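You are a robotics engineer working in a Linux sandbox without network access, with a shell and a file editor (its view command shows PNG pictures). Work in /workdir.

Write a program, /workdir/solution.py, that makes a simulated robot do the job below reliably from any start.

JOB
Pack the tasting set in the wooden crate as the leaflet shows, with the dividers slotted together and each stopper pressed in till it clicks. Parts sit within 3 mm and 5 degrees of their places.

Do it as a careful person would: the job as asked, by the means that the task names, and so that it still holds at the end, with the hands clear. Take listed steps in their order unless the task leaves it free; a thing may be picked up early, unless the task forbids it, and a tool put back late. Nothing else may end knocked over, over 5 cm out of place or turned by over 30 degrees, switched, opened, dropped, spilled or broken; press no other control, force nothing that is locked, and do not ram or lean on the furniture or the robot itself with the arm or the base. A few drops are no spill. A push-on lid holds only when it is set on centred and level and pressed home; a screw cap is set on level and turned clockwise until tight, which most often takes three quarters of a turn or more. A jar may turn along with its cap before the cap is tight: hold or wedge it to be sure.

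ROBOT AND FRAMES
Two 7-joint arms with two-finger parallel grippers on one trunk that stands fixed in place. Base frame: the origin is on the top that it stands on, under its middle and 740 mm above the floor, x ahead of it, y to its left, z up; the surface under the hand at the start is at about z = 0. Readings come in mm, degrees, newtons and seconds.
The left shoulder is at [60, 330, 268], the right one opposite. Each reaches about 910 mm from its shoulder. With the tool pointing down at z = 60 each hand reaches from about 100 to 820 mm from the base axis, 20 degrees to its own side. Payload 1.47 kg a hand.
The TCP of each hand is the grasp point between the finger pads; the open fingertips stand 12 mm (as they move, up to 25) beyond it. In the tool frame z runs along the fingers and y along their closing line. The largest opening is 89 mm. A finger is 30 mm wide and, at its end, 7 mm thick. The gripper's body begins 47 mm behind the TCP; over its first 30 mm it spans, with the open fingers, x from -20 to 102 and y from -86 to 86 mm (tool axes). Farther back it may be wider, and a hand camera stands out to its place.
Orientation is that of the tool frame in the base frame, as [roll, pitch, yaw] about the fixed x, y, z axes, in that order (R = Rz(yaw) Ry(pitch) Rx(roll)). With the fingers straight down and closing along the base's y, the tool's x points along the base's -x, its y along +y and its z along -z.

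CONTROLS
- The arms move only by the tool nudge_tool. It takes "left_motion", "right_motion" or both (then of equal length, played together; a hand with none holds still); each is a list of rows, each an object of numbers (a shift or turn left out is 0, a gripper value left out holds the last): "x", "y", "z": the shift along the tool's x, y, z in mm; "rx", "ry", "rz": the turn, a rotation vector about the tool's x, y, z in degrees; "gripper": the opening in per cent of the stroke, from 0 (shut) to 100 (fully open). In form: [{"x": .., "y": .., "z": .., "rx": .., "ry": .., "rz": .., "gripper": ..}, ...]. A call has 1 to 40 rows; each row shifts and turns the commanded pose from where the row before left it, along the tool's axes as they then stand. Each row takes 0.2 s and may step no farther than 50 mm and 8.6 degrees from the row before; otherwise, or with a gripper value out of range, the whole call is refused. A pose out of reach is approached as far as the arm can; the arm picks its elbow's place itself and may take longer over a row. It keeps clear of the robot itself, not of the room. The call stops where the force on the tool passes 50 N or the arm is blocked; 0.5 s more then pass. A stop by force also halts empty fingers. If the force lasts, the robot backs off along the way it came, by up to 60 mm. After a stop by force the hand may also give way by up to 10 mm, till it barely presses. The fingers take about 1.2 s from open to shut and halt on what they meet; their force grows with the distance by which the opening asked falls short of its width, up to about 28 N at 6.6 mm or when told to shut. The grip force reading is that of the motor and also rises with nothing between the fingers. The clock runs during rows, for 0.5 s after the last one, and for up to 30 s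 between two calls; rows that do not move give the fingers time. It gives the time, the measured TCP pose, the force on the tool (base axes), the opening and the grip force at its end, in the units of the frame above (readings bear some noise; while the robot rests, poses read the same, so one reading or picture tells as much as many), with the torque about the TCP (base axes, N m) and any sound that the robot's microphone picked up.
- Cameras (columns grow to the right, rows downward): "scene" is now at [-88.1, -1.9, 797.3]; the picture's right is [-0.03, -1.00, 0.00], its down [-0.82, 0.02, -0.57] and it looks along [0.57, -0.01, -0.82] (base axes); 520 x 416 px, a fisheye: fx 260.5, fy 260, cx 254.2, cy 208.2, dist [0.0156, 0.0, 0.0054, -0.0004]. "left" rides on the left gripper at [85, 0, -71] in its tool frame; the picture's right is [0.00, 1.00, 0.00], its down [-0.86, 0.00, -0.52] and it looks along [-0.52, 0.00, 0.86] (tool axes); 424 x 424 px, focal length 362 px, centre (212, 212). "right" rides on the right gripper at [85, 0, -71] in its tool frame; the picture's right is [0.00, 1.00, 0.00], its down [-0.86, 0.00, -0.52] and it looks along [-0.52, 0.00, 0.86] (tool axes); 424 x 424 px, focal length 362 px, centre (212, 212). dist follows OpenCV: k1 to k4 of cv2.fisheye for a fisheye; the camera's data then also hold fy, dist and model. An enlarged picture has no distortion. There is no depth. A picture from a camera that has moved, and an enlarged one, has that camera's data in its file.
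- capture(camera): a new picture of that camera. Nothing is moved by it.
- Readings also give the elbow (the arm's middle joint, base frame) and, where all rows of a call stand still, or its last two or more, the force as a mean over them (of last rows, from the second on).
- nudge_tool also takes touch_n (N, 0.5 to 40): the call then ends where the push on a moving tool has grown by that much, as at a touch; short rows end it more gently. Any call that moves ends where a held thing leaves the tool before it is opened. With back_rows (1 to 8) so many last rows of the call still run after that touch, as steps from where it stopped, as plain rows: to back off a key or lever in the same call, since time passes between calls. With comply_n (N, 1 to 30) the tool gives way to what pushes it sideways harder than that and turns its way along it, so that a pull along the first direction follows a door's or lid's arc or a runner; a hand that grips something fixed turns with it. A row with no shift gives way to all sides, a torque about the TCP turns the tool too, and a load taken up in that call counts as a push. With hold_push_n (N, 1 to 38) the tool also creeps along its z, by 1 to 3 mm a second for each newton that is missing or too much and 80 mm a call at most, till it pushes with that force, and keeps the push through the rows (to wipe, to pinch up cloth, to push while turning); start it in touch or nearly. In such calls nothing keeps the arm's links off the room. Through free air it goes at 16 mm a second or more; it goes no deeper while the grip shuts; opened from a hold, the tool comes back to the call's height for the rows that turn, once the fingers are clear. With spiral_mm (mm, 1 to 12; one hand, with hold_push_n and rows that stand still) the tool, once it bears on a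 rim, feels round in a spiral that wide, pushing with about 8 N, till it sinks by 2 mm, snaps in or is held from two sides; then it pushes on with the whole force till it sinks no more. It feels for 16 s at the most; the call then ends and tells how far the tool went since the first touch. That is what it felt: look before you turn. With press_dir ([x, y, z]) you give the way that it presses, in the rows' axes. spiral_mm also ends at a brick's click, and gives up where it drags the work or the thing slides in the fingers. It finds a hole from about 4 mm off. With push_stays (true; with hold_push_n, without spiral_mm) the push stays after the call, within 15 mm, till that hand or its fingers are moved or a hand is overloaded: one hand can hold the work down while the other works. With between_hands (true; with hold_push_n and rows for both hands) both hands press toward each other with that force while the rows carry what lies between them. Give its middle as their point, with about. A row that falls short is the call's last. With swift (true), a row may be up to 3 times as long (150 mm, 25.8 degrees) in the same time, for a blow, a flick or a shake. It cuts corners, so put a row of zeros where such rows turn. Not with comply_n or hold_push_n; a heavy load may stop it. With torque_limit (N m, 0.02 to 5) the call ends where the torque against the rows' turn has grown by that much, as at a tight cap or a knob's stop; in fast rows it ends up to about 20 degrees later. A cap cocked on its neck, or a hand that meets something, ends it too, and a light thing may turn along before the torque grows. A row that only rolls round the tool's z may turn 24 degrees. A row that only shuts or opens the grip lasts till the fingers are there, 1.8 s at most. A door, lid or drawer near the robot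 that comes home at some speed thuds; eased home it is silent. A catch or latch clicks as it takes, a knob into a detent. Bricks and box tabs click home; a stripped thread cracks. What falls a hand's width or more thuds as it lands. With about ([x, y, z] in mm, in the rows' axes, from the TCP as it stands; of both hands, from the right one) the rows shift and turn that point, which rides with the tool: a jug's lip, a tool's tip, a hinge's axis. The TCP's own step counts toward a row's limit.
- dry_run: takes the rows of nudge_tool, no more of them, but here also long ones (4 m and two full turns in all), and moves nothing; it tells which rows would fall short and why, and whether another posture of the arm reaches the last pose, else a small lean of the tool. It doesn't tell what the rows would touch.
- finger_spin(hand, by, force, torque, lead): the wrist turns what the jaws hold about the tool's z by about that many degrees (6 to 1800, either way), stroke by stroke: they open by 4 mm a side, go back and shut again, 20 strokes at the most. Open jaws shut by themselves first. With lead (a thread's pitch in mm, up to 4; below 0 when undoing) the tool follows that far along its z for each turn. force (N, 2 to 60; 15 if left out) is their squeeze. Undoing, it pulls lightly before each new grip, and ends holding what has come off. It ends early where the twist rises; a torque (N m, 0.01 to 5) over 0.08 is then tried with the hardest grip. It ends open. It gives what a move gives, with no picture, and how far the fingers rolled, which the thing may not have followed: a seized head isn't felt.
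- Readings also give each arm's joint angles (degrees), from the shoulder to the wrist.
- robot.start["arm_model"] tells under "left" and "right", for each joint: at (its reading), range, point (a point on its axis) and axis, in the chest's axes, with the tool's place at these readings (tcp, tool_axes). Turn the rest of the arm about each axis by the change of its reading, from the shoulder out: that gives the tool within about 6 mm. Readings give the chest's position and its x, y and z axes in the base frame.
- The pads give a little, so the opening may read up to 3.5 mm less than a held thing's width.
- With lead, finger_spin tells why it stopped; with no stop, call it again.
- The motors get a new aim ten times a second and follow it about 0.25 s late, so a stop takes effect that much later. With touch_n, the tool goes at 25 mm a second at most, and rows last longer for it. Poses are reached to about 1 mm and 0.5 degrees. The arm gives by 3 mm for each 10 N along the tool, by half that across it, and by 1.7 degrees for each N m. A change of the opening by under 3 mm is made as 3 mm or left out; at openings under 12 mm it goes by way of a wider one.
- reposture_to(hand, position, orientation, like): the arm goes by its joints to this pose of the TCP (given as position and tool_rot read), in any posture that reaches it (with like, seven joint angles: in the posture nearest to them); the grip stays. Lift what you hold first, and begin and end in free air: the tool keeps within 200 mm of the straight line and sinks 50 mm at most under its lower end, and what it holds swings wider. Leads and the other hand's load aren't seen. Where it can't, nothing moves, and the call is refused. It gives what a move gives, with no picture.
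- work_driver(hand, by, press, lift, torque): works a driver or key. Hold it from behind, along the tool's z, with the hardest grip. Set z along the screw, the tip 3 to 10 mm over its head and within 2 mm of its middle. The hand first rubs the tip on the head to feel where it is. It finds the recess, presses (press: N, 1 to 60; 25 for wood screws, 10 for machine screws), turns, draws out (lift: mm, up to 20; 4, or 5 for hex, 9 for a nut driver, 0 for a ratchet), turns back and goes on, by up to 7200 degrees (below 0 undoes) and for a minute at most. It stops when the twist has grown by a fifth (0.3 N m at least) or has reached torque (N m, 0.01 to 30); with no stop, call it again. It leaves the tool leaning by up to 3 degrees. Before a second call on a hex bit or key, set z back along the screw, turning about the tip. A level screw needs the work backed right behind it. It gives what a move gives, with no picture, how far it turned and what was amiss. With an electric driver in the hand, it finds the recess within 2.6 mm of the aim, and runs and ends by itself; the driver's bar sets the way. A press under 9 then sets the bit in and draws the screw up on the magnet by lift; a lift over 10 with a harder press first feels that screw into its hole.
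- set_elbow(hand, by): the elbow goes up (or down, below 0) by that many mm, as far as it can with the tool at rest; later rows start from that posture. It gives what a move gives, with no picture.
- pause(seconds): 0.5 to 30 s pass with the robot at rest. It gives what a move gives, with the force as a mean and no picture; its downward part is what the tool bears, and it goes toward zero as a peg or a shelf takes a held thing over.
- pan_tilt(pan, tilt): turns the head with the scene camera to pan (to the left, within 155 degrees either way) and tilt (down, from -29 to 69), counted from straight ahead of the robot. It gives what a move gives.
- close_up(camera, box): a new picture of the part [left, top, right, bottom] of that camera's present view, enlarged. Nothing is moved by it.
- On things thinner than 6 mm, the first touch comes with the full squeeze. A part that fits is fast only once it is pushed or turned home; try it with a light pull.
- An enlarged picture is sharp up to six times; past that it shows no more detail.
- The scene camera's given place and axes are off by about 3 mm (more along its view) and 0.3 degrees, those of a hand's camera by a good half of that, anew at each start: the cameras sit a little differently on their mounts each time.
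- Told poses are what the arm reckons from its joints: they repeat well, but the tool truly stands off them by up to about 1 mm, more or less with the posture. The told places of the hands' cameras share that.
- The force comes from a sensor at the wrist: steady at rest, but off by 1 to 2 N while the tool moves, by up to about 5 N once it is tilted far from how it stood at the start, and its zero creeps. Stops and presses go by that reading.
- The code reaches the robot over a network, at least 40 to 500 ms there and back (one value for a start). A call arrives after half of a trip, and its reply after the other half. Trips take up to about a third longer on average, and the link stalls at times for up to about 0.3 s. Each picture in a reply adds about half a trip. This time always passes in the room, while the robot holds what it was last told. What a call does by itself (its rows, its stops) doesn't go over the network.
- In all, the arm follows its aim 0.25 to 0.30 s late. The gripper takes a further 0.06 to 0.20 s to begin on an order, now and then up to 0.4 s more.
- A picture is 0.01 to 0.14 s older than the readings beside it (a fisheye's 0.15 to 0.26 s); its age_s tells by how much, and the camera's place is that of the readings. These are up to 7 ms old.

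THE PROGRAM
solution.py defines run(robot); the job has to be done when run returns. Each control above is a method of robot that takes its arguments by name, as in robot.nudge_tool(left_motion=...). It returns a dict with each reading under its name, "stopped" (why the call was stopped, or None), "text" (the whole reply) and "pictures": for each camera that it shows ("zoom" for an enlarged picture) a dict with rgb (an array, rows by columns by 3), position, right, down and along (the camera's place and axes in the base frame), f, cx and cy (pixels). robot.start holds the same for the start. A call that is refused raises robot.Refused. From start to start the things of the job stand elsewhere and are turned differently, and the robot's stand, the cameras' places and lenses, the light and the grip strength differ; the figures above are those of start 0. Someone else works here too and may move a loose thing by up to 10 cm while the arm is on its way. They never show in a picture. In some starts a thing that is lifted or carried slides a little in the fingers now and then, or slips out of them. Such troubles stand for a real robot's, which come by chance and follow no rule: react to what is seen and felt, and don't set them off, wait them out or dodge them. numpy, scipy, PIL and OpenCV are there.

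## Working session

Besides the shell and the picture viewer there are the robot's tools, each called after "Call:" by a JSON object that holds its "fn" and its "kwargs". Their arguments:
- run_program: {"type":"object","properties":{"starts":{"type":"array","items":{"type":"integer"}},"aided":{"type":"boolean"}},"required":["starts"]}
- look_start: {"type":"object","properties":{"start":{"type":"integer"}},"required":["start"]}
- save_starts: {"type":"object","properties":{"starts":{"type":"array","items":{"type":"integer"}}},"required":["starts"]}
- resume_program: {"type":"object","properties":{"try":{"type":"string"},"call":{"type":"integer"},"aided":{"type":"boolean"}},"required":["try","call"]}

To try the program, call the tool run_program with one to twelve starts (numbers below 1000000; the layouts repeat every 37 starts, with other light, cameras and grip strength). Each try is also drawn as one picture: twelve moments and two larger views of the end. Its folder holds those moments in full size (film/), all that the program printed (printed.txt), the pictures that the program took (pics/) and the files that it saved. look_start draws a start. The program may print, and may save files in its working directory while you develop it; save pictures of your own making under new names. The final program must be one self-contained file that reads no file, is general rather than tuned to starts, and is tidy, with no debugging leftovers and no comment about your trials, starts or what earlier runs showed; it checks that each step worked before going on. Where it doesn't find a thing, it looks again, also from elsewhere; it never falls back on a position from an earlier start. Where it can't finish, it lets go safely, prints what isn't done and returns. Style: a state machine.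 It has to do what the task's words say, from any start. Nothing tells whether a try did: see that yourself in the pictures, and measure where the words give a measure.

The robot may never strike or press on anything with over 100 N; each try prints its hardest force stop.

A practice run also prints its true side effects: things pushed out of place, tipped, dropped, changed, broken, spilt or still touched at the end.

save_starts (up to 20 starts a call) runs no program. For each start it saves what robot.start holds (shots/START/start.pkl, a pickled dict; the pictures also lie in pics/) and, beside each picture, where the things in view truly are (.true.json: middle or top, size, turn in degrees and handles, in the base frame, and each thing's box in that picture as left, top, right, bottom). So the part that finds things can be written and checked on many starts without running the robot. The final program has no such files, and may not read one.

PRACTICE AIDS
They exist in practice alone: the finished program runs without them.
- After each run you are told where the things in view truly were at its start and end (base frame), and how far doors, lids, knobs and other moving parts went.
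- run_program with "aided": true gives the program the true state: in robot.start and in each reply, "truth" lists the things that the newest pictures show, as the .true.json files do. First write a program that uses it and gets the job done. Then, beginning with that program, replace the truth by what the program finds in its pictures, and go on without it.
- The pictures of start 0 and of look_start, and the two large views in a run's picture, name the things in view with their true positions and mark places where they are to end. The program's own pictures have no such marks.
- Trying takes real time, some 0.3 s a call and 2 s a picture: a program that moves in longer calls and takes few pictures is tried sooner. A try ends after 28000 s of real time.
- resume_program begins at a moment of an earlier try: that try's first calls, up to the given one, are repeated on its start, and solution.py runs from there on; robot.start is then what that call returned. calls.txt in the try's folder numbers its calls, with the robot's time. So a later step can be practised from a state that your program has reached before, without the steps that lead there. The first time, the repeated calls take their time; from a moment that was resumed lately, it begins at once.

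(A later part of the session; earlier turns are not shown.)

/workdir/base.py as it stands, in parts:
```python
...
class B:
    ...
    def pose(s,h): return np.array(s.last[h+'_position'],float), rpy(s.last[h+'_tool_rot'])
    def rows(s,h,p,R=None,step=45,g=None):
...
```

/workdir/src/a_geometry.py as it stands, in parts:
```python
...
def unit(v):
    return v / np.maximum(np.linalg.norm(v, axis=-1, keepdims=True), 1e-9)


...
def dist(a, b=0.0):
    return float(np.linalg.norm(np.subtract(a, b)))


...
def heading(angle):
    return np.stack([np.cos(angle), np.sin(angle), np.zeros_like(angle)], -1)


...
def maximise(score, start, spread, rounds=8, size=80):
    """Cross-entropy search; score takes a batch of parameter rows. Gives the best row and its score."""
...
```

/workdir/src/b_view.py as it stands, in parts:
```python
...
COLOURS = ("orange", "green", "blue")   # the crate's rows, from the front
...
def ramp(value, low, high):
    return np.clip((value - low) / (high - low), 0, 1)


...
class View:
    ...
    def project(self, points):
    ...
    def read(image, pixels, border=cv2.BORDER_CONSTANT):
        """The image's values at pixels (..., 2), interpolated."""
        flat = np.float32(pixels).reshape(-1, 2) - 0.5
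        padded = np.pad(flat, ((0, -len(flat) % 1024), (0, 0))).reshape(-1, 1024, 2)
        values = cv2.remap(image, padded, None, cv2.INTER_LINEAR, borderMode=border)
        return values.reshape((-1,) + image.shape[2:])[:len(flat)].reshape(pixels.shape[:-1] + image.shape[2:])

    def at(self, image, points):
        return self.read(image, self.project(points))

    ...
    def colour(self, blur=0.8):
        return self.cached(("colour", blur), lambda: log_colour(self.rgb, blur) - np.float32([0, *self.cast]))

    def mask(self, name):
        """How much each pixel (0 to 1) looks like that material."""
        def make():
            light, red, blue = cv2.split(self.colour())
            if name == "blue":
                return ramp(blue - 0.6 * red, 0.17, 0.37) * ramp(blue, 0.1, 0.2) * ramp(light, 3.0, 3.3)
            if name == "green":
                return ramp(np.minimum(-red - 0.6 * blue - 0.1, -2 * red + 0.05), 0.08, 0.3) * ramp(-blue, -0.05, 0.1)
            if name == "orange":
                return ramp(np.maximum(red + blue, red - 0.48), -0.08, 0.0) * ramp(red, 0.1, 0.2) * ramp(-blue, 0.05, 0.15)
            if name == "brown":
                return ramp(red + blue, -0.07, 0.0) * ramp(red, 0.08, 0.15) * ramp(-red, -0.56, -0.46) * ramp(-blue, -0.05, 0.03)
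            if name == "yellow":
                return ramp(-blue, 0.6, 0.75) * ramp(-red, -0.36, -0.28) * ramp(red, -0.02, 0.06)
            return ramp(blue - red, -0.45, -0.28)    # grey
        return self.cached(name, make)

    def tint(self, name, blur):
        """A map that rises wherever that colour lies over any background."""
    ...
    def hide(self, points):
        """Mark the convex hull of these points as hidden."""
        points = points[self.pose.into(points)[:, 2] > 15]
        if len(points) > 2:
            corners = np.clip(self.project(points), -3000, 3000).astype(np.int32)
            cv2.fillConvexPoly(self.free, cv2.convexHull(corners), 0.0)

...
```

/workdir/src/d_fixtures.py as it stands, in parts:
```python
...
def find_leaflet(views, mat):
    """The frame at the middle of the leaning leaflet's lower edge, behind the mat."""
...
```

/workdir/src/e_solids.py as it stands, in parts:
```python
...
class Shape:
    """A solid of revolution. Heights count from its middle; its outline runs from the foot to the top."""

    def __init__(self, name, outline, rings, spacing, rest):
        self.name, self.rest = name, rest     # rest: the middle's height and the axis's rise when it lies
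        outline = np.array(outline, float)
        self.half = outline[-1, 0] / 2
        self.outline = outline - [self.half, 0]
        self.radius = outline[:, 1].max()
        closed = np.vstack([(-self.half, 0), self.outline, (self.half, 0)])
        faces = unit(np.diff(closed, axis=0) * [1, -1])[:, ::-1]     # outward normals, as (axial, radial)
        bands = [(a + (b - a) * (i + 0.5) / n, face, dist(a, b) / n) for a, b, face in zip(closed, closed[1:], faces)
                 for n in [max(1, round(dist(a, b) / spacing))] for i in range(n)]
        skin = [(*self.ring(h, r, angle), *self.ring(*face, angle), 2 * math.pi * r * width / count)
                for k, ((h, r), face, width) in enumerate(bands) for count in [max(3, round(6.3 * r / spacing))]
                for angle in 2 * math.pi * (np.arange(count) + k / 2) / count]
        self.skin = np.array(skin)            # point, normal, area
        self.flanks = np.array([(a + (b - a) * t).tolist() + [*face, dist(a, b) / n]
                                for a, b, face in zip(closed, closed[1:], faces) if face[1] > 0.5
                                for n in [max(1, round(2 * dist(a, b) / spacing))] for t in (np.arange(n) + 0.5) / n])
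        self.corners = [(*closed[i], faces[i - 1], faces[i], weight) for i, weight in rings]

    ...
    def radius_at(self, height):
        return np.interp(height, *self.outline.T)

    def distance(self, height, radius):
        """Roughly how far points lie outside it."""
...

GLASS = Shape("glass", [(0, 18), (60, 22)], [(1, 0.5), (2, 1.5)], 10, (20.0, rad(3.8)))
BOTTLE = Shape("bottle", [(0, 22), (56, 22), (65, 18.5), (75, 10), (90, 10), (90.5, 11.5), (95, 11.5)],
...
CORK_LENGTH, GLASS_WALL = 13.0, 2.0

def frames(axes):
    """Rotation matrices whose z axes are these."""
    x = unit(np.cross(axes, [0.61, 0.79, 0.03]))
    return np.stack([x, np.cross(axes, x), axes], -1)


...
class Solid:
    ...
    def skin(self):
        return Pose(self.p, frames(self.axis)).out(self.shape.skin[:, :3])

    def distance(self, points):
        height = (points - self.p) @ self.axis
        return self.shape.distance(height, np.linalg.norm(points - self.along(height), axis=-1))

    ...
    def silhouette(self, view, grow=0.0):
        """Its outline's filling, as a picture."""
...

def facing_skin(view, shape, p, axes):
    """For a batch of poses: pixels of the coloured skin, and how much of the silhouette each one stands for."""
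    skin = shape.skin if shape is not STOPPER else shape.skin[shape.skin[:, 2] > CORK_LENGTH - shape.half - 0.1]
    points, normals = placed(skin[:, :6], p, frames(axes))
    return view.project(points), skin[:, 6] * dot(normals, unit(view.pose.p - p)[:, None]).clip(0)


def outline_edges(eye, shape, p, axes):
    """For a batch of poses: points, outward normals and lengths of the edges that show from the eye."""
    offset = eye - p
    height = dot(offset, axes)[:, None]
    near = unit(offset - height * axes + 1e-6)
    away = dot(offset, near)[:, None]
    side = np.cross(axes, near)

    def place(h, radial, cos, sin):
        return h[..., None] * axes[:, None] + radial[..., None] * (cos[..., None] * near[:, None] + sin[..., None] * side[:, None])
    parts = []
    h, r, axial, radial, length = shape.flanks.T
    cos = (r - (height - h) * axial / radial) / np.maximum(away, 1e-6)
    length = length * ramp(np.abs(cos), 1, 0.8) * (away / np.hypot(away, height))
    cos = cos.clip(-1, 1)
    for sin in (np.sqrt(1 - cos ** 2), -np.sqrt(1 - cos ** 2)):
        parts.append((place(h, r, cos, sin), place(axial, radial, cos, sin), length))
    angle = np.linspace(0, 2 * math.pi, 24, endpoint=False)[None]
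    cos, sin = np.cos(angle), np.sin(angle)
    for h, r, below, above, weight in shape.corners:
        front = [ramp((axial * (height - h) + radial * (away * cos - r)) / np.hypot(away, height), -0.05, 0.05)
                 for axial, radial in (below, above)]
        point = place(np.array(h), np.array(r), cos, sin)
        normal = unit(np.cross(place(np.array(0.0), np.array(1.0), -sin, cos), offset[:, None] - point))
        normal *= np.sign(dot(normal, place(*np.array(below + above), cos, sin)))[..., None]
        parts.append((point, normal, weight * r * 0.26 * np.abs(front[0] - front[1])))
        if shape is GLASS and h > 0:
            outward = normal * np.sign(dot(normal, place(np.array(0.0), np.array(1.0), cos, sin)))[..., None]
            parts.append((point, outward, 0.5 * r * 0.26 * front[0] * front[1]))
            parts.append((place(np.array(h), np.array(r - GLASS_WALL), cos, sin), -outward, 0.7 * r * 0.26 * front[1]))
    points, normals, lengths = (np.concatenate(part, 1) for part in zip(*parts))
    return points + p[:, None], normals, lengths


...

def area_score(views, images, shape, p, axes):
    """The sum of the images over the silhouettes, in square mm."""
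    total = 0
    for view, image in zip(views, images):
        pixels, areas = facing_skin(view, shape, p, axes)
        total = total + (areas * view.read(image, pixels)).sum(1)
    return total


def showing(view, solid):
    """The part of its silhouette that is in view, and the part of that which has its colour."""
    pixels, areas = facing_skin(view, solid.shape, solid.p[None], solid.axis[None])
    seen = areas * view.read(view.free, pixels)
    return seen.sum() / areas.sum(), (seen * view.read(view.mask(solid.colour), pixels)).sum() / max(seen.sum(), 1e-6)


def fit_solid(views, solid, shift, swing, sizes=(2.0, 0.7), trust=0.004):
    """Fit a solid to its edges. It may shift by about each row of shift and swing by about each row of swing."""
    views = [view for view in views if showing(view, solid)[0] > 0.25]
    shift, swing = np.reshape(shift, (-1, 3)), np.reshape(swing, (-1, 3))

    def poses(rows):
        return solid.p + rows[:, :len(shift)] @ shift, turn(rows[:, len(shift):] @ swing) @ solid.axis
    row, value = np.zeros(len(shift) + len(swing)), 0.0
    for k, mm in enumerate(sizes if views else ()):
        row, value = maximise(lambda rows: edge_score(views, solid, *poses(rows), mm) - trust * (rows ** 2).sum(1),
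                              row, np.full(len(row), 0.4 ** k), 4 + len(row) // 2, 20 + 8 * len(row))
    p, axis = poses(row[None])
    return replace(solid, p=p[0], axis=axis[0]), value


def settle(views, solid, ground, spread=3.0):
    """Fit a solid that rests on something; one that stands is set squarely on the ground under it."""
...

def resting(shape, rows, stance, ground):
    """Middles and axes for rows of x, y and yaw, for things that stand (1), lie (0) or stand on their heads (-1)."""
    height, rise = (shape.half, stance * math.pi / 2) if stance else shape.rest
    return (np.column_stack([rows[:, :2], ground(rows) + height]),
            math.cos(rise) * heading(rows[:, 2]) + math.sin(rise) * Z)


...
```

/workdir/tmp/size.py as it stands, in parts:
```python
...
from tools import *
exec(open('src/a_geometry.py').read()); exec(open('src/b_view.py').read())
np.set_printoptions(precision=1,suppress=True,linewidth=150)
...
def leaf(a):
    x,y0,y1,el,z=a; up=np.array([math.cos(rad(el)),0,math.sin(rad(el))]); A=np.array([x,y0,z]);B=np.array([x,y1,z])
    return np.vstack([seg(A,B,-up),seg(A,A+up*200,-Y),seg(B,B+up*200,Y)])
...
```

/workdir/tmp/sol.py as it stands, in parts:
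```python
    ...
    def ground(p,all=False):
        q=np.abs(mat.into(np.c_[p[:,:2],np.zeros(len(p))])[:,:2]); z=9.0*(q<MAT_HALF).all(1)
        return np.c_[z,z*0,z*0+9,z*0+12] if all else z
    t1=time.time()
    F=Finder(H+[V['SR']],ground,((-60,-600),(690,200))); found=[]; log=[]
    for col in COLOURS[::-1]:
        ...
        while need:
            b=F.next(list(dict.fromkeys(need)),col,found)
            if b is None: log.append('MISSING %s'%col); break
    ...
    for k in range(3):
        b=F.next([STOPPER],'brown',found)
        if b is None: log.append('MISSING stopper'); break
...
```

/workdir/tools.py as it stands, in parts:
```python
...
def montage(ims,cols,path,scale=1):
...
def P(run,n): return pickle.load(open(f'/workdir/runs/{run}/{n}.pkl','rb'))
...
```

View /workdir/tmp/m.png

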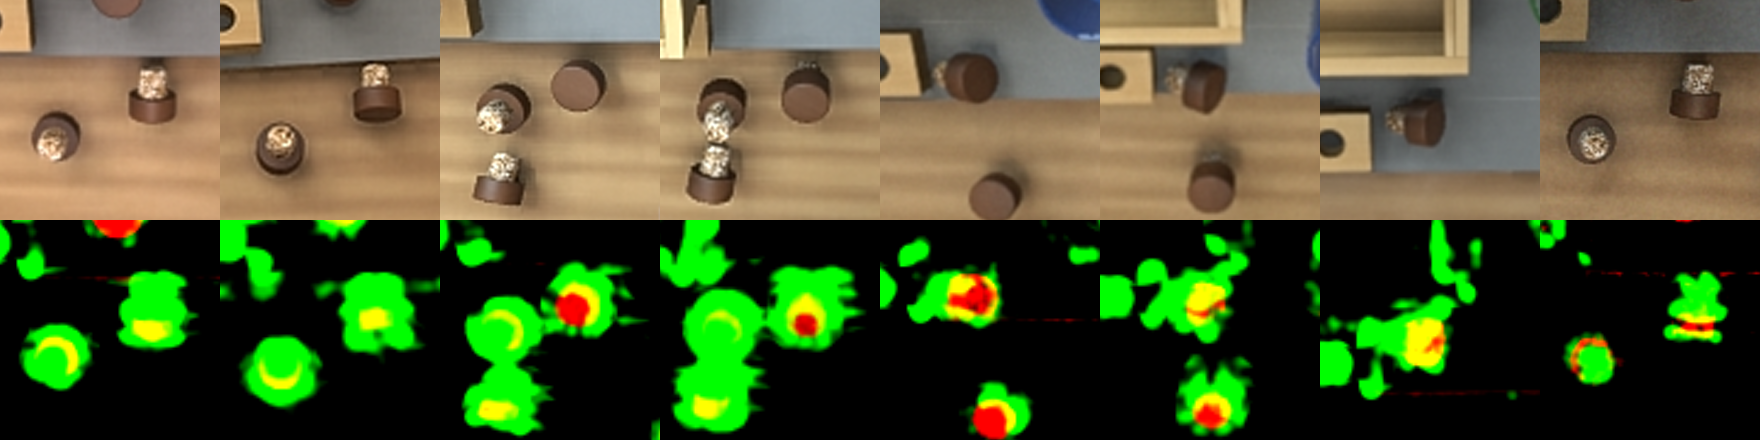

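```bash
cd /workdir && python - <<'EOF'
s=open('src/b_view.py').read()
a=s.index('            if name == "brown":'); b=s.index('            if name == "yellow":')
s=s[:a]+'''            if name == "brown":
                around = cv2.resize(cv2.medianBlur(np.uint8(40 * light[::4, ::4]), 25), light.shape[::-1]) / np.float32(40)
                return (ramp(red + blue + 0.3 * np.clip(around - light - 0.2, 0, 0.7), -0.06, 0.01)
                        * ramp(red, 0.06, 0.13) * ramp(-red, -0.6, -0.5) * ramp(-blue, -0.05, 0.03))
            if name == "cork":
                speckle = cv2.GaussianBlur(np.abs(self.colour(0.5)[..., 0] - self.colour(1.6)[..., 0]), (0, 0), 1.5)
                return ramp(speckle - np.median(speckle), 0.005, 0.06)
'''+s[b:]
open('src/b_view.py','w').write(s)

s=open('src/e_solids.py').read()
a=s.index('def facing_skin'); b=s.index('def outline_edges')
s=s[:a]+'''def facing_skin(view, shape, p, axes):
    """For a batch of poses: pixels of the skin, and how much of the silhouette each one stands for."""
    R = frames(axes)
    towards = unit(view.pose.p - p)[:, None] @ R
    areas = shape.skin[:, 6] * dot(shape.skin[:, 3:6], towards).clip(0)
    for step in (3, 8, 14) if shape is STOPPER else ():
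        x, y, z = np.moveaxis(shape.skin[:, :3] + step * towards, -1, 0)
        areas *= (np.abs(z) > shape.half) | (np.hypot(x, y) > shape.radius_at(z) - 0.1)
    return view.project(shape.skin[:, :3] @ R.swapaxes(-1, -2) + p[:, None]), areas


'''+s[b:]
s=s.replace('''    length = length * ramp(np.abs(cos), 1, 0.8) * (away / np.hypot(away, height))
''','''    length = length * ramp(np.abs(cos), 1, 0.8) * (away / np.hypot(away, height)) ** (4 if shape is GLASS else 2)
    length = length * (h > shape.coloured_from)
''')
s=s.replace('''        parts.append((point, normal, weight * r * 0.26 * np.abs(front[0] - front[1])))
        if shape is GLASS and h > 0:
            outward = normal * np.sign(dot(normal, place(np.array(0.0), np.array(1.0), cos, sin)))[..., None]
            parts.append((point, outward, 0.5 * r * 0.26 * front[0] * front[1]))
            parts.append((place(np.array(h), np.array(r - GLASS_WALL), cos, sin), -outward, 0.7 * r * 0.26 * front[1]))
''','''        parts.append((point, normal, weight * r * 0.26 * np.abs(front[0] - front[1])))
        if shape is not STOPPER and h > 0:
            outward = normal * np.sign(dot(normal, place(np.array(0.0), np.array(1.0), cos, sin)))[..., None]
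            steep = ramp(height / np.hypot(away, height), 0.75, 0.95)
            parts.append((point, outward, (shape is GLASS) * weight * r * 0.26 * front[0] * front[1] * steep))
''').replace("if shape is not STOPPER and h > 0:","if shape is GLASS and h > 0:").replace("(shape is GLASS) * weight","weight")
s=s.replace('''    def __init__(self, name, outline, rings, spacing, rest):
        self.name, self.rest = name, rest     # rest: the middle's height and the axis's rise when it lies
''','''    def __init__(self, name, outline, rings, spacing, stances, cork=0.0):
        self.name, self.stances = name, stances      # the middle's height and the axis's rise as it may rest
''').replace('''        self.radius = outline[:, 1].max()
''','''        self.radius, self.coloured_from = outline[:, 1].max(), cork - self.half - 0.1
''').replace('''        self.skin = np.array(skin)            # point, normal, area
''','''        self.skin = np.array(skin)                   # point, normal, area
        self.coloured = self.skin[:, 2] > self.coloured_from
''')
a=s.index('GLASS = Shape'); b=s.index('def frames')
s=s[:a]+'''UP = math.pi / 2
CORK_LENGTH = 13.0
GLASS = Shape("glass", [(0, 18), (60, 22)], [(1, 0.6), (2, 1.5)], 10, [(30, UP), (20, rad(3.8)), (30, -UP)])
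BOTTLE = Shape("bottle", [(0, 22), (56, 22), (65, 18.5), (75, 10), (90, 10), (90.5, 11.5), (95, 11.5)],
               [(1, 0.7), (7, 2.0)], 11, [(47.5, UP), (22, 0.0)])
STOPPER = Shape("stopper", [(0, 7), (CORK_LENGTH, 7), (CORK_LENGTH + 0.01, 12), (24, 12)], [(3, 1.0), (4, 1.5)], 4,
                [(12, UP), (12, 0.0), (11, rad(21)), (12, -UP)], CORK_LENGTH)


'''+s[b:]
a=s.index('def area_score'); b=s.index('def fit_solid')
s=s[:a]+'''def area_score(views, images, shape, p, axes):
    """The sum of the images (a channel for colour, one for cork) over the silhouettes, in square mm."""
    total = 0
    for view, image in zip(views, images):
        pixels, areas = facing_skin(view, shape, p, axes)
        values = view.read(image, pixels)
        total = total + (areas * np.where(shape.coloured, values[..., 0], values[..., 1])).sum(1)
    return total


def showing(view, solid):
    """The part of its silhouette that is in view, and the part of that which has its colour."""
    pixels, areas = facing_skin(view, solid.shape, solid.p[None], solid.axis[None])
    areas = areas * solid.shape.coloured
    seen = areas * view.read(view.free, pixels)
    return seen.sum() / areas.sum(), (seen * view.read(view.mask(solid.colour), pixels)).sum() / max(seen.sum(), 1e-6)


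'''+s[b:]
a=s.index('def resting'); 
s=s[:a]+'''def resting(rows, stance, ground):
    """Middles and axes for rows of x, y and yaw."""
    height, rise = stance
    return (np.column_stack([rows[:, :2], ground(rows) + height]),
            math.cos(rise) * heading(rows[:, 2]) + math.sin(rise) * Z)


class Finder:
    """Finds solids one by one, each time the one that explains most of the coloured pixels still left."""

    def __init__(self, views, ground, region):
        self.views, self.ground, self.region = views, ground, region
        self.left = [view.free.copy() for view in views]
        self.known = []

    def explain(self, solid):
        self.known.append(solid)
        for view, left in zip(self.views, self.left):
            left[solid.silhouette(view, 1.5)] = 0

    def evidence(self, colour):
        images = []
        for view, left in zip(self.views, self.left):
            own = view.mask(colour)
            other = sum(view.mask(name) for name in COLOURS if name != colour).clip(0, 1) * (colour in COLOURS)
            cork = (view.mask("cork") - 0.35) * (1 - own) - own if colour == "brown" else own
            images.append(left[..., None] * np.dstack([own - 0.7 * (1 - own) * (1 - other), cork]))
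        return images

    def seeds(self, images, shape):
        """The places where most views agree on the colour."""
        step = shape.radius / 4
        low, high = self.region
        grid = np.stack(np.meshgrid(np.arange(low[0], high[0], step), np.arange(low[1], high[1], step), [0.0]), -1)[:, :, 0]
        grid[..., 2] = self.ground(grid.reshape(-1, 3)).reshape(grid.shape[:2]) + shape.radius + 2
        doubt = 0.15 if shape is STOPPER else 0.7
        votes = sum(view.at(image, grid)[..., 0].clip(-doubt) for view, image in zip(self.views, images))
        votes = cv2.GaussianBlur(votes, (0, 0), 2)
        peaks = (votes == cv2.dilate(votes, np.ones((9, 9)))) & (votes > 0.1)
        return grid[peaks][np.argsort(-votes[peaks])]

    def guesses(self, images, shape, colour, seed):
        """The best pose of each stance near a seed, with its score."""
        found = []
        for stance in shape.stances:
            def score(rows):
                return area_score(self.views, images, shape, *resting(rows, stance, self.ground))
            lying = abs(stance[1]) < UP
            starts = np.array([(*seed[:2], yaw) for yaw in np.arange(16 if lying else 1) * math.pi / 8])
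            start = starts[score(starts).argmax()]
            for flip in (0, math.pi) if lying else (0,):
                row, value = maximise(score, start + [0, 0, flip], [0.3 * shape.half] * 2 + [0.25], 5, 30)
                p, axis = resting(row[None], stance, self.ground)
                if all(other.distance(p)[0] > 0.5 * shape.radius for other in self.known):
                    found.append((value, Solid(shape, colour, p[0], axis[0])))
        return found

    def next(self, shapes, colour):
        """The best solid of these shapes and this colour, if there is one."""
        images = self.evidence(colour)
        options = [option for seed in self.seeds(images, shapes[0])[:2] for shape in shapes
                   for option in self.guesses(images, shape, colour, seed)]
        options.sort(key=lambda option: -option[0])
        if not options or options[0][0] < 0.6 * shapes[0].radius ** 2:
            return None
        rivals = [guess for area, guess in options if area > 0.6 * options[0][0] and dist(guess.p, options[0][1].p) < 40]
        fits = []
        for guess in rivals[:4]:
            solid, edges = settle(self.views, guess, self.ground)
            area = area_score(self.views, images, solid.shape, solid.p[None], solid.axis[None])[0]
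            odd = 0.15 * (solid.shape is GLASS and solid.axis[2] < -0.5)
            fits.append((edges + 0.4 * area / options[0][0] - odd, solid, edges, area))
        return max(fits, key=lambda fit: fit[0])
'''
open('src/e_solids.py','w').write(s)
s=open('tmp/sol.py').read()
s=s.replace("    t1=time.time()\n","""    leaf,_=find_leaflet(S+[V['A'],V['C']],mat)
    for v in V.values(): v.hide(leaf.out([(x,0,0)+t*LEAFLET_UP for x in (-200,200) for t in (15,300)]))
    t1=time.time()
""").replace(",col,found)",",col)").replace(",'brown',found)",",'brown')")
open('tmp/sol.py','w').write(s)
EOF
python tmp/sol.py
```

```text
37 err med 1.7 minq 0.49 mina 2101 t 2.7 5.9 1.7 st [141.  56.  12.] t0 q0.47 a1183 | st [91.9  2.5 13.1] t70 q0.53 a906 | st [197.9  32.9  21. ] t0 q0.34 a867
40 err med 0.7 minq 0.42 mina 2844 t 2.7 6.0 1.5 st [242.2 -88.5  21. ] t0 q0.46 a1598 | st [ 187.4 -101.9   11.5] t89 q0.58 a1465 | st [162.  -51.3  12. ] t180 q0.56 a1284
42 err med 1.5 minq 0.33 mina 2000 t 2.2 6.3 1.4 st [156.7  30.1  12. ] t0 q0.55 a1167 | st [219.3  36.8  20.6] t68 q0.47 a1145 | MISSING stopper | orange bottle [294.0, -187.0, 57.0] e=[146.  144.7  -0.4] tilt 0/8 q0.33 a2000 | orange glass [444.0, -42.0, 39.0] e=[  -9.8 -194.6    0. ] tilt 0/0 q0.44 a4826
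44 err med 1.5 minq 0.42 mina 2379 t 2.7 5.7 1.3 st [213.2  15.   21. ] t0 q0.48 a1381 | st [173.2  38.   12. ] t0 q0.53 a1187 | MISSING stopper
47 err med 2.0 minq 0.26 mina 1668 t 2.3 5.2 1.9 st [138.5  -8.6  12. ] t0 q0.46 a1185 | st [195.9 -48.   21. ] t0 q0.45 a1113 | st [178.   24.4  21. ] t0 q0.58 a826 | blue bottle [327.0, -394.0, 27.0] e=[-250.6  280.7   22.1] tilt 84/15 q0.28 a1668 | blue glass [83.0, -116.0, 30.0] e=[224.7 -41.1   9. ] tilt 0/0 q0.52 a6401 | green bottle [394.0, -284.0, 57.0] e=[-87.2 191.4  -1.7] tilt 0/8 q0.26 a4647 | green glass [307.0, -92.0, 39.0] e=[ 87.4 -64.8   0. ] tilt 0/0 q0.53 a7258
48 err med 1.0 minq 0.20 mina 1828 t 2.3 5.8 2.0 st [ 191.3 -107.9   12. ] t0 q0.45 a1488 | st [221.8  37.1  25. ] t67 q0.51 a1084 | st [226.1  85.7  24. ] t0 q0.56 a886 | blue bottle [374.0, -443.0, 25.0] e=[175.8 165.8  22.5] tilt 86/0 q0.31 a1828 | blue glass [556.0, -272.0, 20.0] e=[-199.7   66.8   19. ] tilt 86/0 q0.50 a6377 | orange bottle [298.0, -447.0, 26.0] e=[-176.8  209.4   21.5] tilt 86/0 q0.20 a3664
55 err med 0.7 minq 0.37 mina 1104 t 2.4 5.6 2.2 st [ 164.4 -103.4   12. ] t0 q0.59 a1613 | st [235.6 -64.9  21. ] t0 q0.41 a1441 | st [227.  -24.8  21. ] t0 q0.52 a850 | orange glass [444.0, -142.0, 39.0] e=[ 2.4 -1.2 -3.3] tilt 0/4 q0.46 a4487
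56 err med 1.8 minq 0.25 mina 1869 t 2.4 5.2 2.0 st [190.4 -74.7  12. ] t0 q0.51 a1566 | st [237.7 -55.3  21. ] t0 q0.43 a1528 | st [226.5  86.2  24. ] t0 q0.61 a1014 | green bottle [497.0, -427.0, 22.0] e=[  6.6 197.5  35.1] tilt 90/9 q0.25 a2359 | green glass [503.0, -229.0, 39.0] e=[-146.5   88.7    0. ] tilt 0/0 q0.50 a5978
57 err med 1.9 minq 0.24 mina 2539 t 2.4 6.2 1.8 st [221.7  29.9  19. ] t14 q0.35 a1167 | st [138.9  53.9  12. ] t0 q0.57 a1186 | st [136.1   6.   12. ] t0 q0.56 a1155 | orange bottle [143.0, -221.0, 22.0] e=[273.7 174.   35.8] tilt 90/13 q0.24 a2539 | orange glass [421.0, -45.0, 39.0] e=[ -96.  -137.8    0. ] tilt 0/0 q0.52 a6453
58 err med 3.0 minq 0.24 mina 1170 t 2.8 5.9 2.3 st [  85.5 -108.1   12. ] t0 q0.50 a1428 | st [ 187.3 -114.6   19.4] t68 q0.50 a1145 | st [175.4  36.7  24. ] t0 q0.58 a1062 | blue bottle [516.0, -291.0, 22.0] e=[-431.3   79.    25.5] tilt 90/0 q0.28 a1170 | blue glass [92.0, -212.0, 30.0] e=[214.7 -41.2   9. ] tilt 0/0 q0.46 a5516 | green bottle [515.0, -383.0, 22.0] e=[-117.   125.7   35.4] tilt 90/13 q0.24 a4583 | green glass [394.0, -256.0, 39.0] e=[-133.3   69.6    0. ] tilt 0/0 q0.52 a7552 | orange bottle [214.0, -477.0, 22.0] e=[ 1.9  2.5 -0.2] tilt 90/89 q0.53 a5982
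63 err med 1.0 minq 0.45 mina 1729 t 2.4 6.1 2.1 st [ 219.9 -107.4   21. ] t0 q0.59 a1811 | st [138.8 -43.7  12. ] t0 q0.61 a1625 | st [181.5 -44.6  12. ] t0 q0.47 a1616 | blue glass [182.0, -194.0, 34.0] e=[-0.6  0.5 -1.8] tilt 16/12 q0.64 a7554
65 err med 1.7 minq 0.40 mina 1492 t 2.4 6.4 1.6 st [186.   10.8  12. ] t0 q0.43 a1309 | st [132.2  60.1  11.8] t67 q0.62 a1142 | st [168.6  55.1  12. ] t180 q0.47 a875
```

```bash
cd /workdir && sed -i 's/edges + 0.4 \* area/edges + area/' src/e_solids.py && python tmp/sol.py 42 44 | cut -c1-400; (python tmp/sol.py 37 47 48 56 57 58 | sed 's/st \[[^|]*|//g' | cut -c1-400; python tmp/sol.py 42 44 >/dev/null)
```

```text
42 err med 1.5 minq 0.22 mina 2000 t 2.8 6.2 1.4 st [156.7  30.1  12. ] t0 q0.55 a1167 | st [219.3  36.8  20.6] t68 q0.47 a1145 | MISSING stopper | blue bottle [357.0, -234.0, 57.0] e=[90.6 63.4 -1.2] tilt 0/11 q0.22 a2463 | blue glass [444.0, -170.0, 39.0] e=[-86.5 -62.8   0. ] tilt 0/0 q0.45 a9729 | orange bottle [294.0, -187.0, 57.0] e=[146.  144.7  -0.4] tilt 0/8 q0.33 a2000 | orange glass [44
44 err med 1.7 minq 0.25 mina 2379 t 2.4 5.0 1.4 st [213.2  15.   21. ] t0 q0.48 a1381 | st [173.2  38.   12. ] t0 q0.53 a1187 | MISSING stopper | green bottle [494.0, -254.0, 57.0] e=[-137.4  212.5   -0.9] tilt 0/12 q0.25 a3786 | green glass [357.0, -42.0, 39.0] e=[ -96.4 -146.7    0. ] tilt 0/0 q0.57 a8405
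37 err med 1.7 minq 0.49 mina 2101 t 2.7 6.0 1.7   st [197.9  32.9  21. ] t0 q0.34 a867
47 err med 2.0 minq 0.26 mina 1668 t 2.8 5.1 1.8    blue bottle [327.0, -394.0, 27.0] e=[-250.6  280.7   22.1] tilt 84/15 q0.28 a1668 | blue glass [83.0, -116.0, 30.0] e=[224.7 -41.1   9. ] tilt 0/0 q0.52 a6401 | green bottle [394.0, -284.0, 57.0] e=[-87.2 191.4  -1.7] tilt 0/8 q0.26 a4647 | green glass [307.0, -92.0, 39.0] e=[ 87.4 -64.8   0. ] tilt 0/0 q0.53 a7258
48 err med 1.0 minq 0.20 mina 1887 t 2.1 5.4 1.8    blue bottle [374.0, -443.0, 25.0] e=[201.2 169.   -4. ] tilt 86/82 q0.30 a1887 | blue glass [556.0, -272.0, 20.0] e=[-199.7   66.8   19. ] tilt 86/0 q0.50 a6377 | orange bottle [298.0, -447.0, 26.0] e=[-176.8  209.4   21.5] tilt 86/0 q0.20 a3664
56 err med 1.8 minq 0.25 mina 1869 t 2.3 4.7 1.8    green bottle [497.0, -427.0, 22.0] e=[  6.6 197.5  35.1] tilt 90/9 q0.25 a2359 | green glass [503.0, -229.0, 39.0] e=[-146.5   88.7    0. ] tilt 0/0 q0.50 a5978
57 err med 1.8 minq 0.35 mina 2704 t 2.1 5.4 1.7   st [136.1   6.   12. ] t0 q0.56 a1155
58 err med 2.7 minq 0.28 mina 1170 t 2.2 6.2 2.2    blue bottle [516.0, -291.0, 22.0] e=[-431.3   79.    25.5] tilt 90/0 q0.28 a1170 | blue glass [92.0, -212.0, 30.0] e=[214.7 -41.2   9. ] tilt 0/0 q0.46 a5516 | orange bottle [214.0, -477.0, 22.0] e=[ 1.9  2.5 -0.2] tilt 90/89 q0.53 a5982
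```

View /workdir/tmp/m.png

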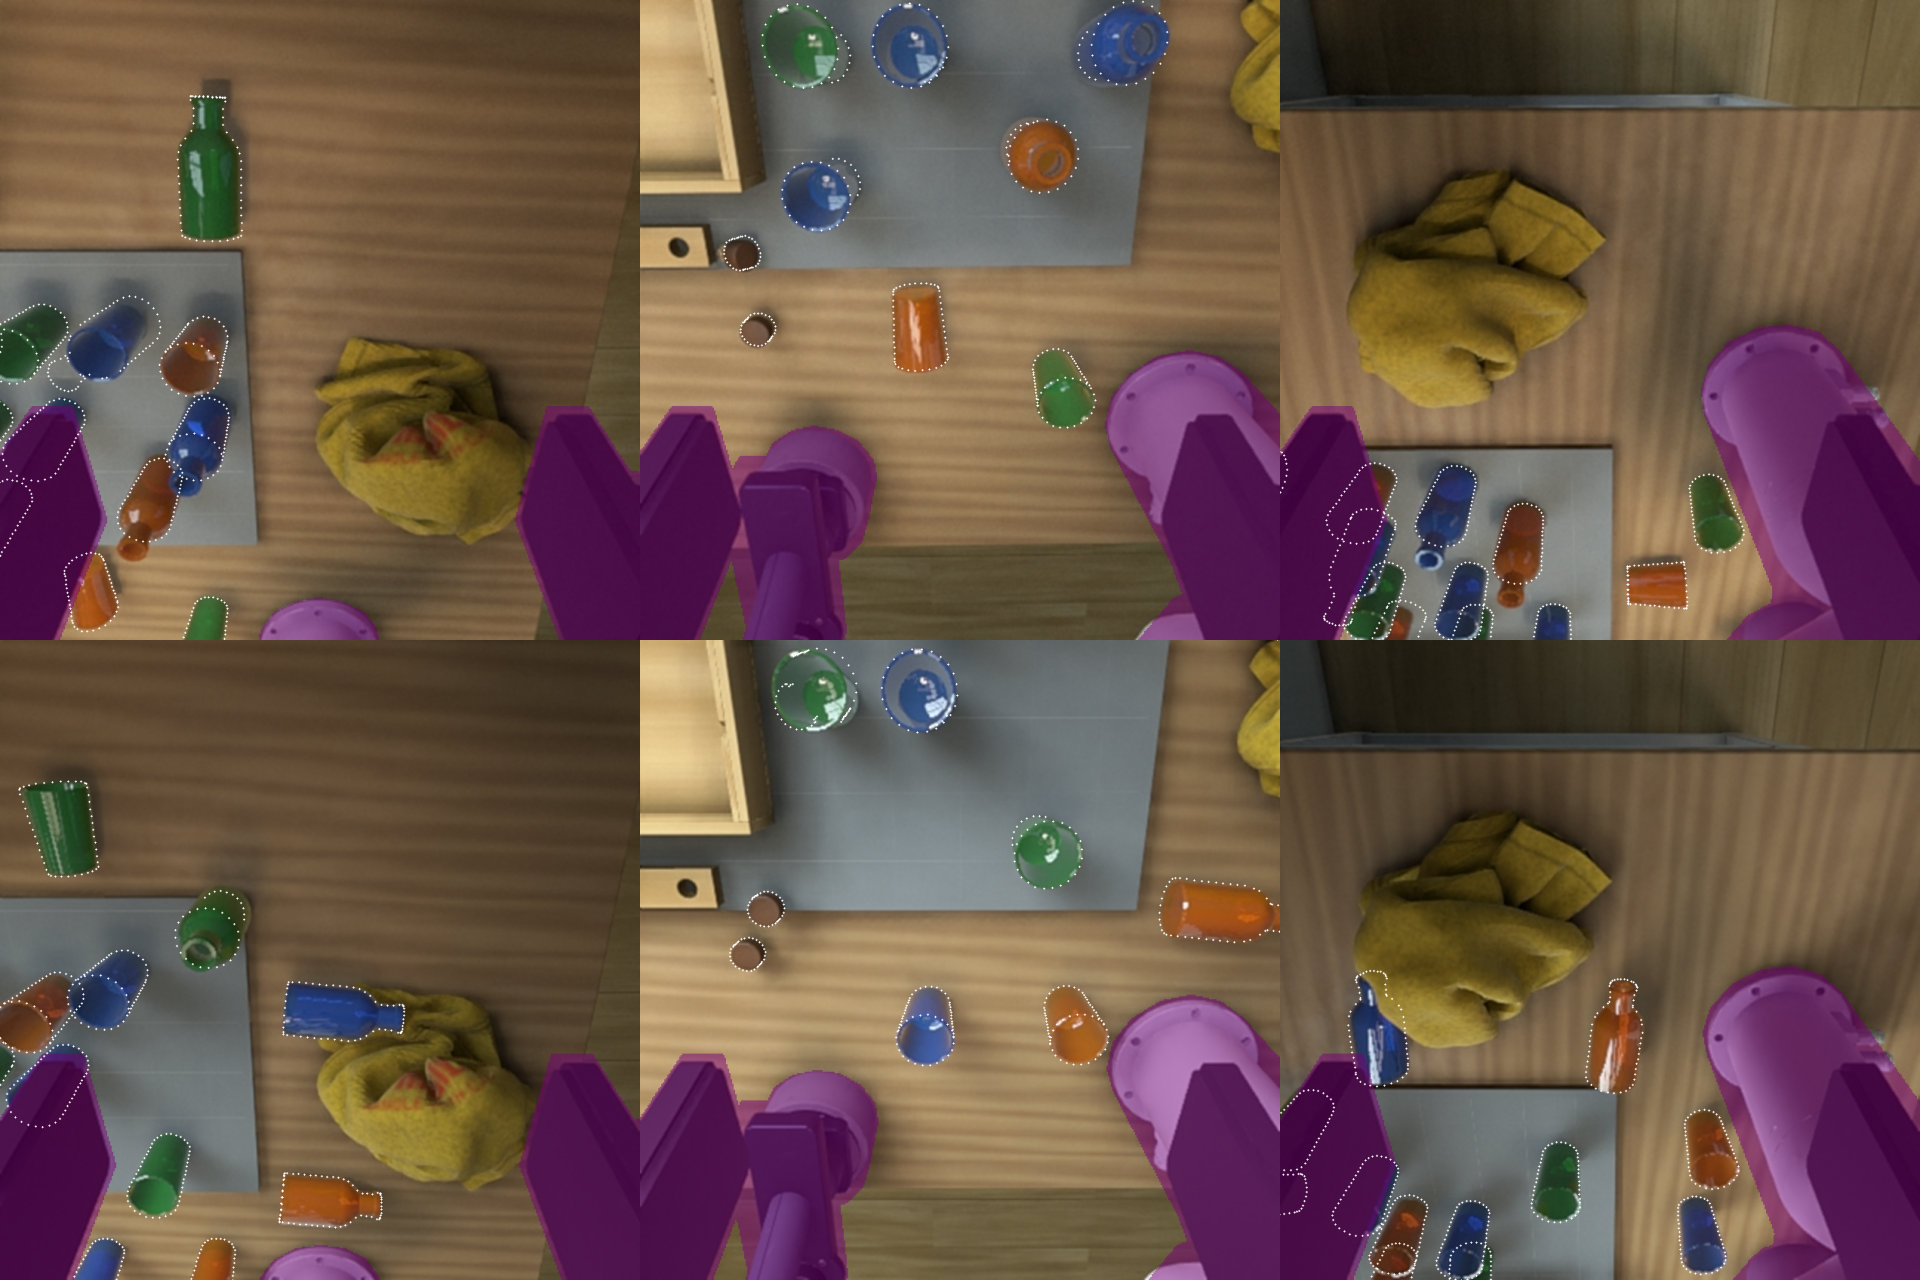

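```bash
cd /workdir && sed 's/        return max(fits, key/        print([(f[1].shape.name,f[1].p.round().tolist(),round(np.degrees(f[1].tilt)),round(f[2],2),round(f[3])) for f in fits],[(round(a),g.shape.name) for a,g in options[:5]])\n        return max(fits, key/' src/e_solids.py > tmp/e_dbg.py && sed "2i exec(open('tmp/e_dbg.py').read())" tmp/sol.py > tmp/sol2.py && python tmp/sol2.py 42 | head -9 | cut -c1-420
```

```text
[('glass', [358.0, -233.0, 39.0], 0, 0.45, 9729), ('bottle', [358.0, -232.0, 56.0], 0, 0.52, 8929), ('glass', [359.0, -235.0, 42.0], 180, 0.46, 8636)] [(9761, 'glass'), (9290, 'bottle'), (8317, 'glass'), (5722, 'glass'), (5682, 'glass')]
[('glass', [357.0, -105.0, 39.0], 0, 0.47, 3988), ('glass', [363.0, -105.0, 42.0], 180, 0.32, 3753), ('bottle', [354.0, -106.0, 58.0], 12, 0.25, 2736)] [(5019, 'glass'), (4252, 'glass'), (3683, 'glass'), (3167, 'glass'), (3049, 'bottle')]
[('glass', [270.0, -41.0, 39.0], 0, 0.53, 3902), ('glass', [270.0, -38.0, 42.0], 180, 0.3, 3060), ('bottle', [273.0, -41.0, 54.0], 7, 0.26, 2399)] [(4252, 'glass'), (4210, 'glass'), (3182, 'glass'), (3167, 'glass'), (3001, 'bottle')]
[('bottle', [448.0, -171.0, 56.0], 11, 0.22, 2463)] [(2489, 'bottle'), (976, 'bottle'), (876, 'bottle')]
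[('glass', [445.0, -105.0, 39.0], 0, 0.53, 6003), ('glass', [446.0, -105.0, 42.0], 180, 0.29, 5385), ('bottle', [449.0, -104.0, 56.0], 0, 0.28, 4876)] [(6514, 'glass'), (5974, 'glass'), (5212, 'glass'), (5105, 'bottle'), (4910, 'glass')]
[('glass', [111.0, -214.0, 30.0], 0, 0.57, 5464), ('glass', [107.0, -216.0, 30.0], 180, 0.39, 4838), ('bottle', [107.0, -214.0, 48.0], 0, 0.27, 3624), ('glass', [94.0, -218.0, 17.0], 84, 0.32, 3743)] [(5974, 'glass'), (4910, 'glass'), (4628, 'glass'), (4163, 'bottle'), (3804, 'glass')]
[('bottle', [571.0, -253.0, 22.0], 89, 0.61, 6161), ('glass', [555.0, -252.0, 20.0], 79, 0.56, 5667), ('glass', [556.0, -251.0, 21.0], 93, 0.62, 5629), ('bottle', [568.0, -254.0, 21.0], 95, 0.4, 4540)] [(5929, 'bottle'), (5582, 'glass'), (5562, 'glass'), (4882, 'bottle'), (4628, 'glass')]
[('glass', [357.0, -40.0, 39.0], 0, 0.48, 3906), ('glass', [359.0, -33.0, 42.0], 171, 0.27, 3158), ('glass', [363.0, -43.0, 33.0], 90, 0.2, 2839)] [(4628, 'glass'), (3280, 'glass'), (2782, 'glass'), (2746, 'glass')]
[('bottle', [296.0, -187.0, 56.0], 0, 0.53, 9760), ('glass', [294.0, -186.0, 39.0], 0, 0.54, 9839), ('glass', [295.0, -187.0, 42.0], 180, 0.52, 9156), ('glass', [305.0, -194.0, 30.0], 83, 0.26, 6156)] [(9887, 'bottle'), (9884, 'glass'), (9716, 'glass'), (9377, 'glass'), (8653, 'glass')]
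```

```bash
cd /workdir && python - <<'EOF'
s=open('src/e_solids.py').read()
s=s.replace('''        total = total + (areas * np.where(shape.coloured, values[..., 0], values[..., 1])).sum(1)
''','''        values = np.where(shape.coloured, values[..., 0], values[..., 1])
        clear = 1 if shape is STOPPER else 1.5 * areas / shape.skin[:, 6]      # glass seen at a slant shows no colour
        total = total + (areas * np.where(values < 0, clear * values, values)).sum(1)
''')
s=s.replace('''            odd = 0.15 * (solid.shape is GLASS and solid.axis[2] < -0.5)
            fits.append((edges + area / options[0][0] - odd, solid, edges, area))
''','''            doubt = (solid.shape is GLASS) * (0.25 if solid.axis[2] < -0.5 else 0.1)    # it fits in a bottle's outline
            fits.append((edges + area / options[0][0] - doubt, solid, edges, area))
''')
open('src/e_solids.py','w').write(s)
EOF
sed -i 's/(690,200)/(690,300)/; s/H+\[V\[.SR.\]\]/H+S/' tmp/sol.py; python tmp/sol.py | cut -c1-420
```

```text
37 err med 1.8 minq 0.49 mina 2361 t 2.7 6.9 2.0 st [141.3  56.   12. ] t0 q0.43 a1648 | st [197.9  33.   21. ] t0 q0.36 a1328 | st [91.9  2.5 13.1] t70 q0.53 a906
40 err med 0.7 minq 0.42 mina 3203 t 2.5 6.4 1.8 st [242.3 -88.3  21. ] t0 q0.45 a1899 | st [162.8 -51.4  12. ] t180 q0.55 a1511 | st [ 187.4 -101.9   11.5] t89 q0.58 a1465
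42 err med 1.4 minq 0.46 mina 4170 t 2.7 7.3 1.8 st [157.2  29.8  12. ] t0 q0.55 a1642 | st [219.7  36.5  20.6] t66 q0.50 a1537 | st [235.  192.3  20.2] t70 q0.55 a323
44 err med 1.5 minq 0.41 mina 3071 t 2.0 5.8 1.8 st [213.4  15.1  21. ] t0 q0.46 a1852 | st [173.2  37.9  12. ] t0 q0.50 a1595 | st [225.  189.6  19.2] t60 q0.35 a341
47 err med 1.3 minq 0.35 mina 2238 t 2.1 5.9 2.1 st [139.2  -8.5  12. ] t0 q0.46 a1715 | st [196.  -47.7  21. ] t0 q0.49 a1605 | st [179.2  29.9  25.3] t60 q0.56 a1186 | blue bottle [327.0, -394.0, 27.0] e=[-0.7 -2.2 -2.4] tilt 84/87 q0.61 a6127 | green bottle [394.0, -284.0, 57.0] e=[ -0.9  -0.9 -10.4] tilt 0/12 q0.35 a6497
48 err med 1.0 minq 0.30 mina 2487 t 1.9 5.0 1.8 st [ 191.3 -107.9   12. ] t0 q0.45 a1488 | st [221.5  27.   24.5] t53 q0.43 a1328 | st [218.8  88.9  24.1] t63 q0.51 a1130 | blue bottle [374.0, -443.0, 25.0] e=[163.7 169.   -4.8] tilt 86/91 q0.30 a2487 | blue glass [556.0, -272.0, 20.0] e=[-199.7   66.8   19. ] tilt 86/0 q0.50 a6769
55 err med 0.7 minq 0.37 mina 1399 t 1.8 5.1 2.3 st [235.6 -65.   21. ] t0 q0.40 a1890 | st [ 164.4 -103.4   12. ] t0 q0.59 a1613 | st [227.9 -30.5  23.1] t52 q0.40 a1289 | orange glass [444.0, -142.0, 39.0] e=[ 2.2 -1.5 -3.1] tilt 0/4 q0.46 a4857
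56 err med 1.8 minq 0.41 mina 2263 t 2.3 6.0 2.4 st [190.6 -74.7  12. ] t0 q0.50 a2080 | st [237.7 -55.3  21. ] t0 q0.46 a1974 | st [226.6  86.3  24. ] t0 q0.61 a1350
57 err med 1.8 minq 0.35 mina 4309 t 2.3 6.7 2.2 st [139.1  53.8  12. ] t0 q0.57 a1637 | st [221.3  29.6  18.8] t13 q0.33 a1540 | st [136.1   5.9  12. ] t0 q0.56 a1587
58 err med 2.6 minq 0.40 mina 2249 t 2.1 5.4 2.1 st [  85.5 -108.1   12. ] t0 q0.50 a1428 | st [ 187.3 -114.6   19.4] t68 q0.50 a1145 | st [175.6  36.5  24. ] t0 q0.57 a1239 | orange bottle [214.0, -477.0, 22.0] e=[ 1.9  2.5 -0.1] tilt 90/89 q0.53 a6194
63 err med 1.0 minq 0.45 mina 2083 t 2.0 5.9 2.3 st [138.9 -43.8  12. ] t0 q0.59 a2079 | st [181.6 -44.7  12. ] t0 q0.43 a2072 | st [ 219.9 -107.4   21. ] t0 q0.59 a1811 | blue glass [182.0, -194.0, 34.0] e=[-0.5  0.5 -1.8] tilt 16/12 q0.64 a7818
65 err med 1.8 minq 0.40 mina 1175 t 2.3 6.3 1.8 st [186.6  10.8  14.9] t5 q0.45 a1663 | st [132.2  59.8  11.9] t67 q0.63 a1595 | st [169.1  54.9  12. ] t180 q0.45 a1045
```

```bash
cd /workdir && ls runs/002_start1 runs/002_start1/pics | head -30; ls runs/011_start0/pics | tail -5; cat runs/011_start0/pics/$(ls runs/011_start0/pics | grep json | tail -1) | head -c 600; ls runs/011_start0/film; python -c "
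from tools import *
c=P('008_start3','leaf'); d=P('008_start3','cloth'); e=P('006_start0','div'); f=P('009_start40','R'); g=P('008_start3','base1'); h=P('009_start40','K')
montage([cv2.resize(x['rgb'],(500,500)) for x in (c,d,g,e,f,h)],3,'tmp/m.png')"
```

```text
runs/002_start1:
pics

runs/002_start1/pics:
000_left.json
000_left.png
000_right.json
000_right.png
000_scene.json
000_scene.png
154_right.png
155_zoom.json
155_zoom.png
156_scene.json
156_scene.png
{"position": [-95.8, 5.5, 789.4], "right": [0.0863, -0.9963, 0.0], "down": [-0.8788, -0.0761, -0.471], "along": [0.4693, 0.0407, -0.8821], "f": 260.5, "cx": 254.2, "cy": 208.2, "fy": 260.0, "dist": [0.0156, 0.0, 0.0054, -0.0004], "model": "fisheye", "age_s": 0.215}00_0s.png
01_11s.png
02_28s.png
03_48s.png
04_67s.png
05_87s.png
06_102s.png
07_119s.png
08_143s.png
09_170s.png
10_194s.png
11_211s.png
```

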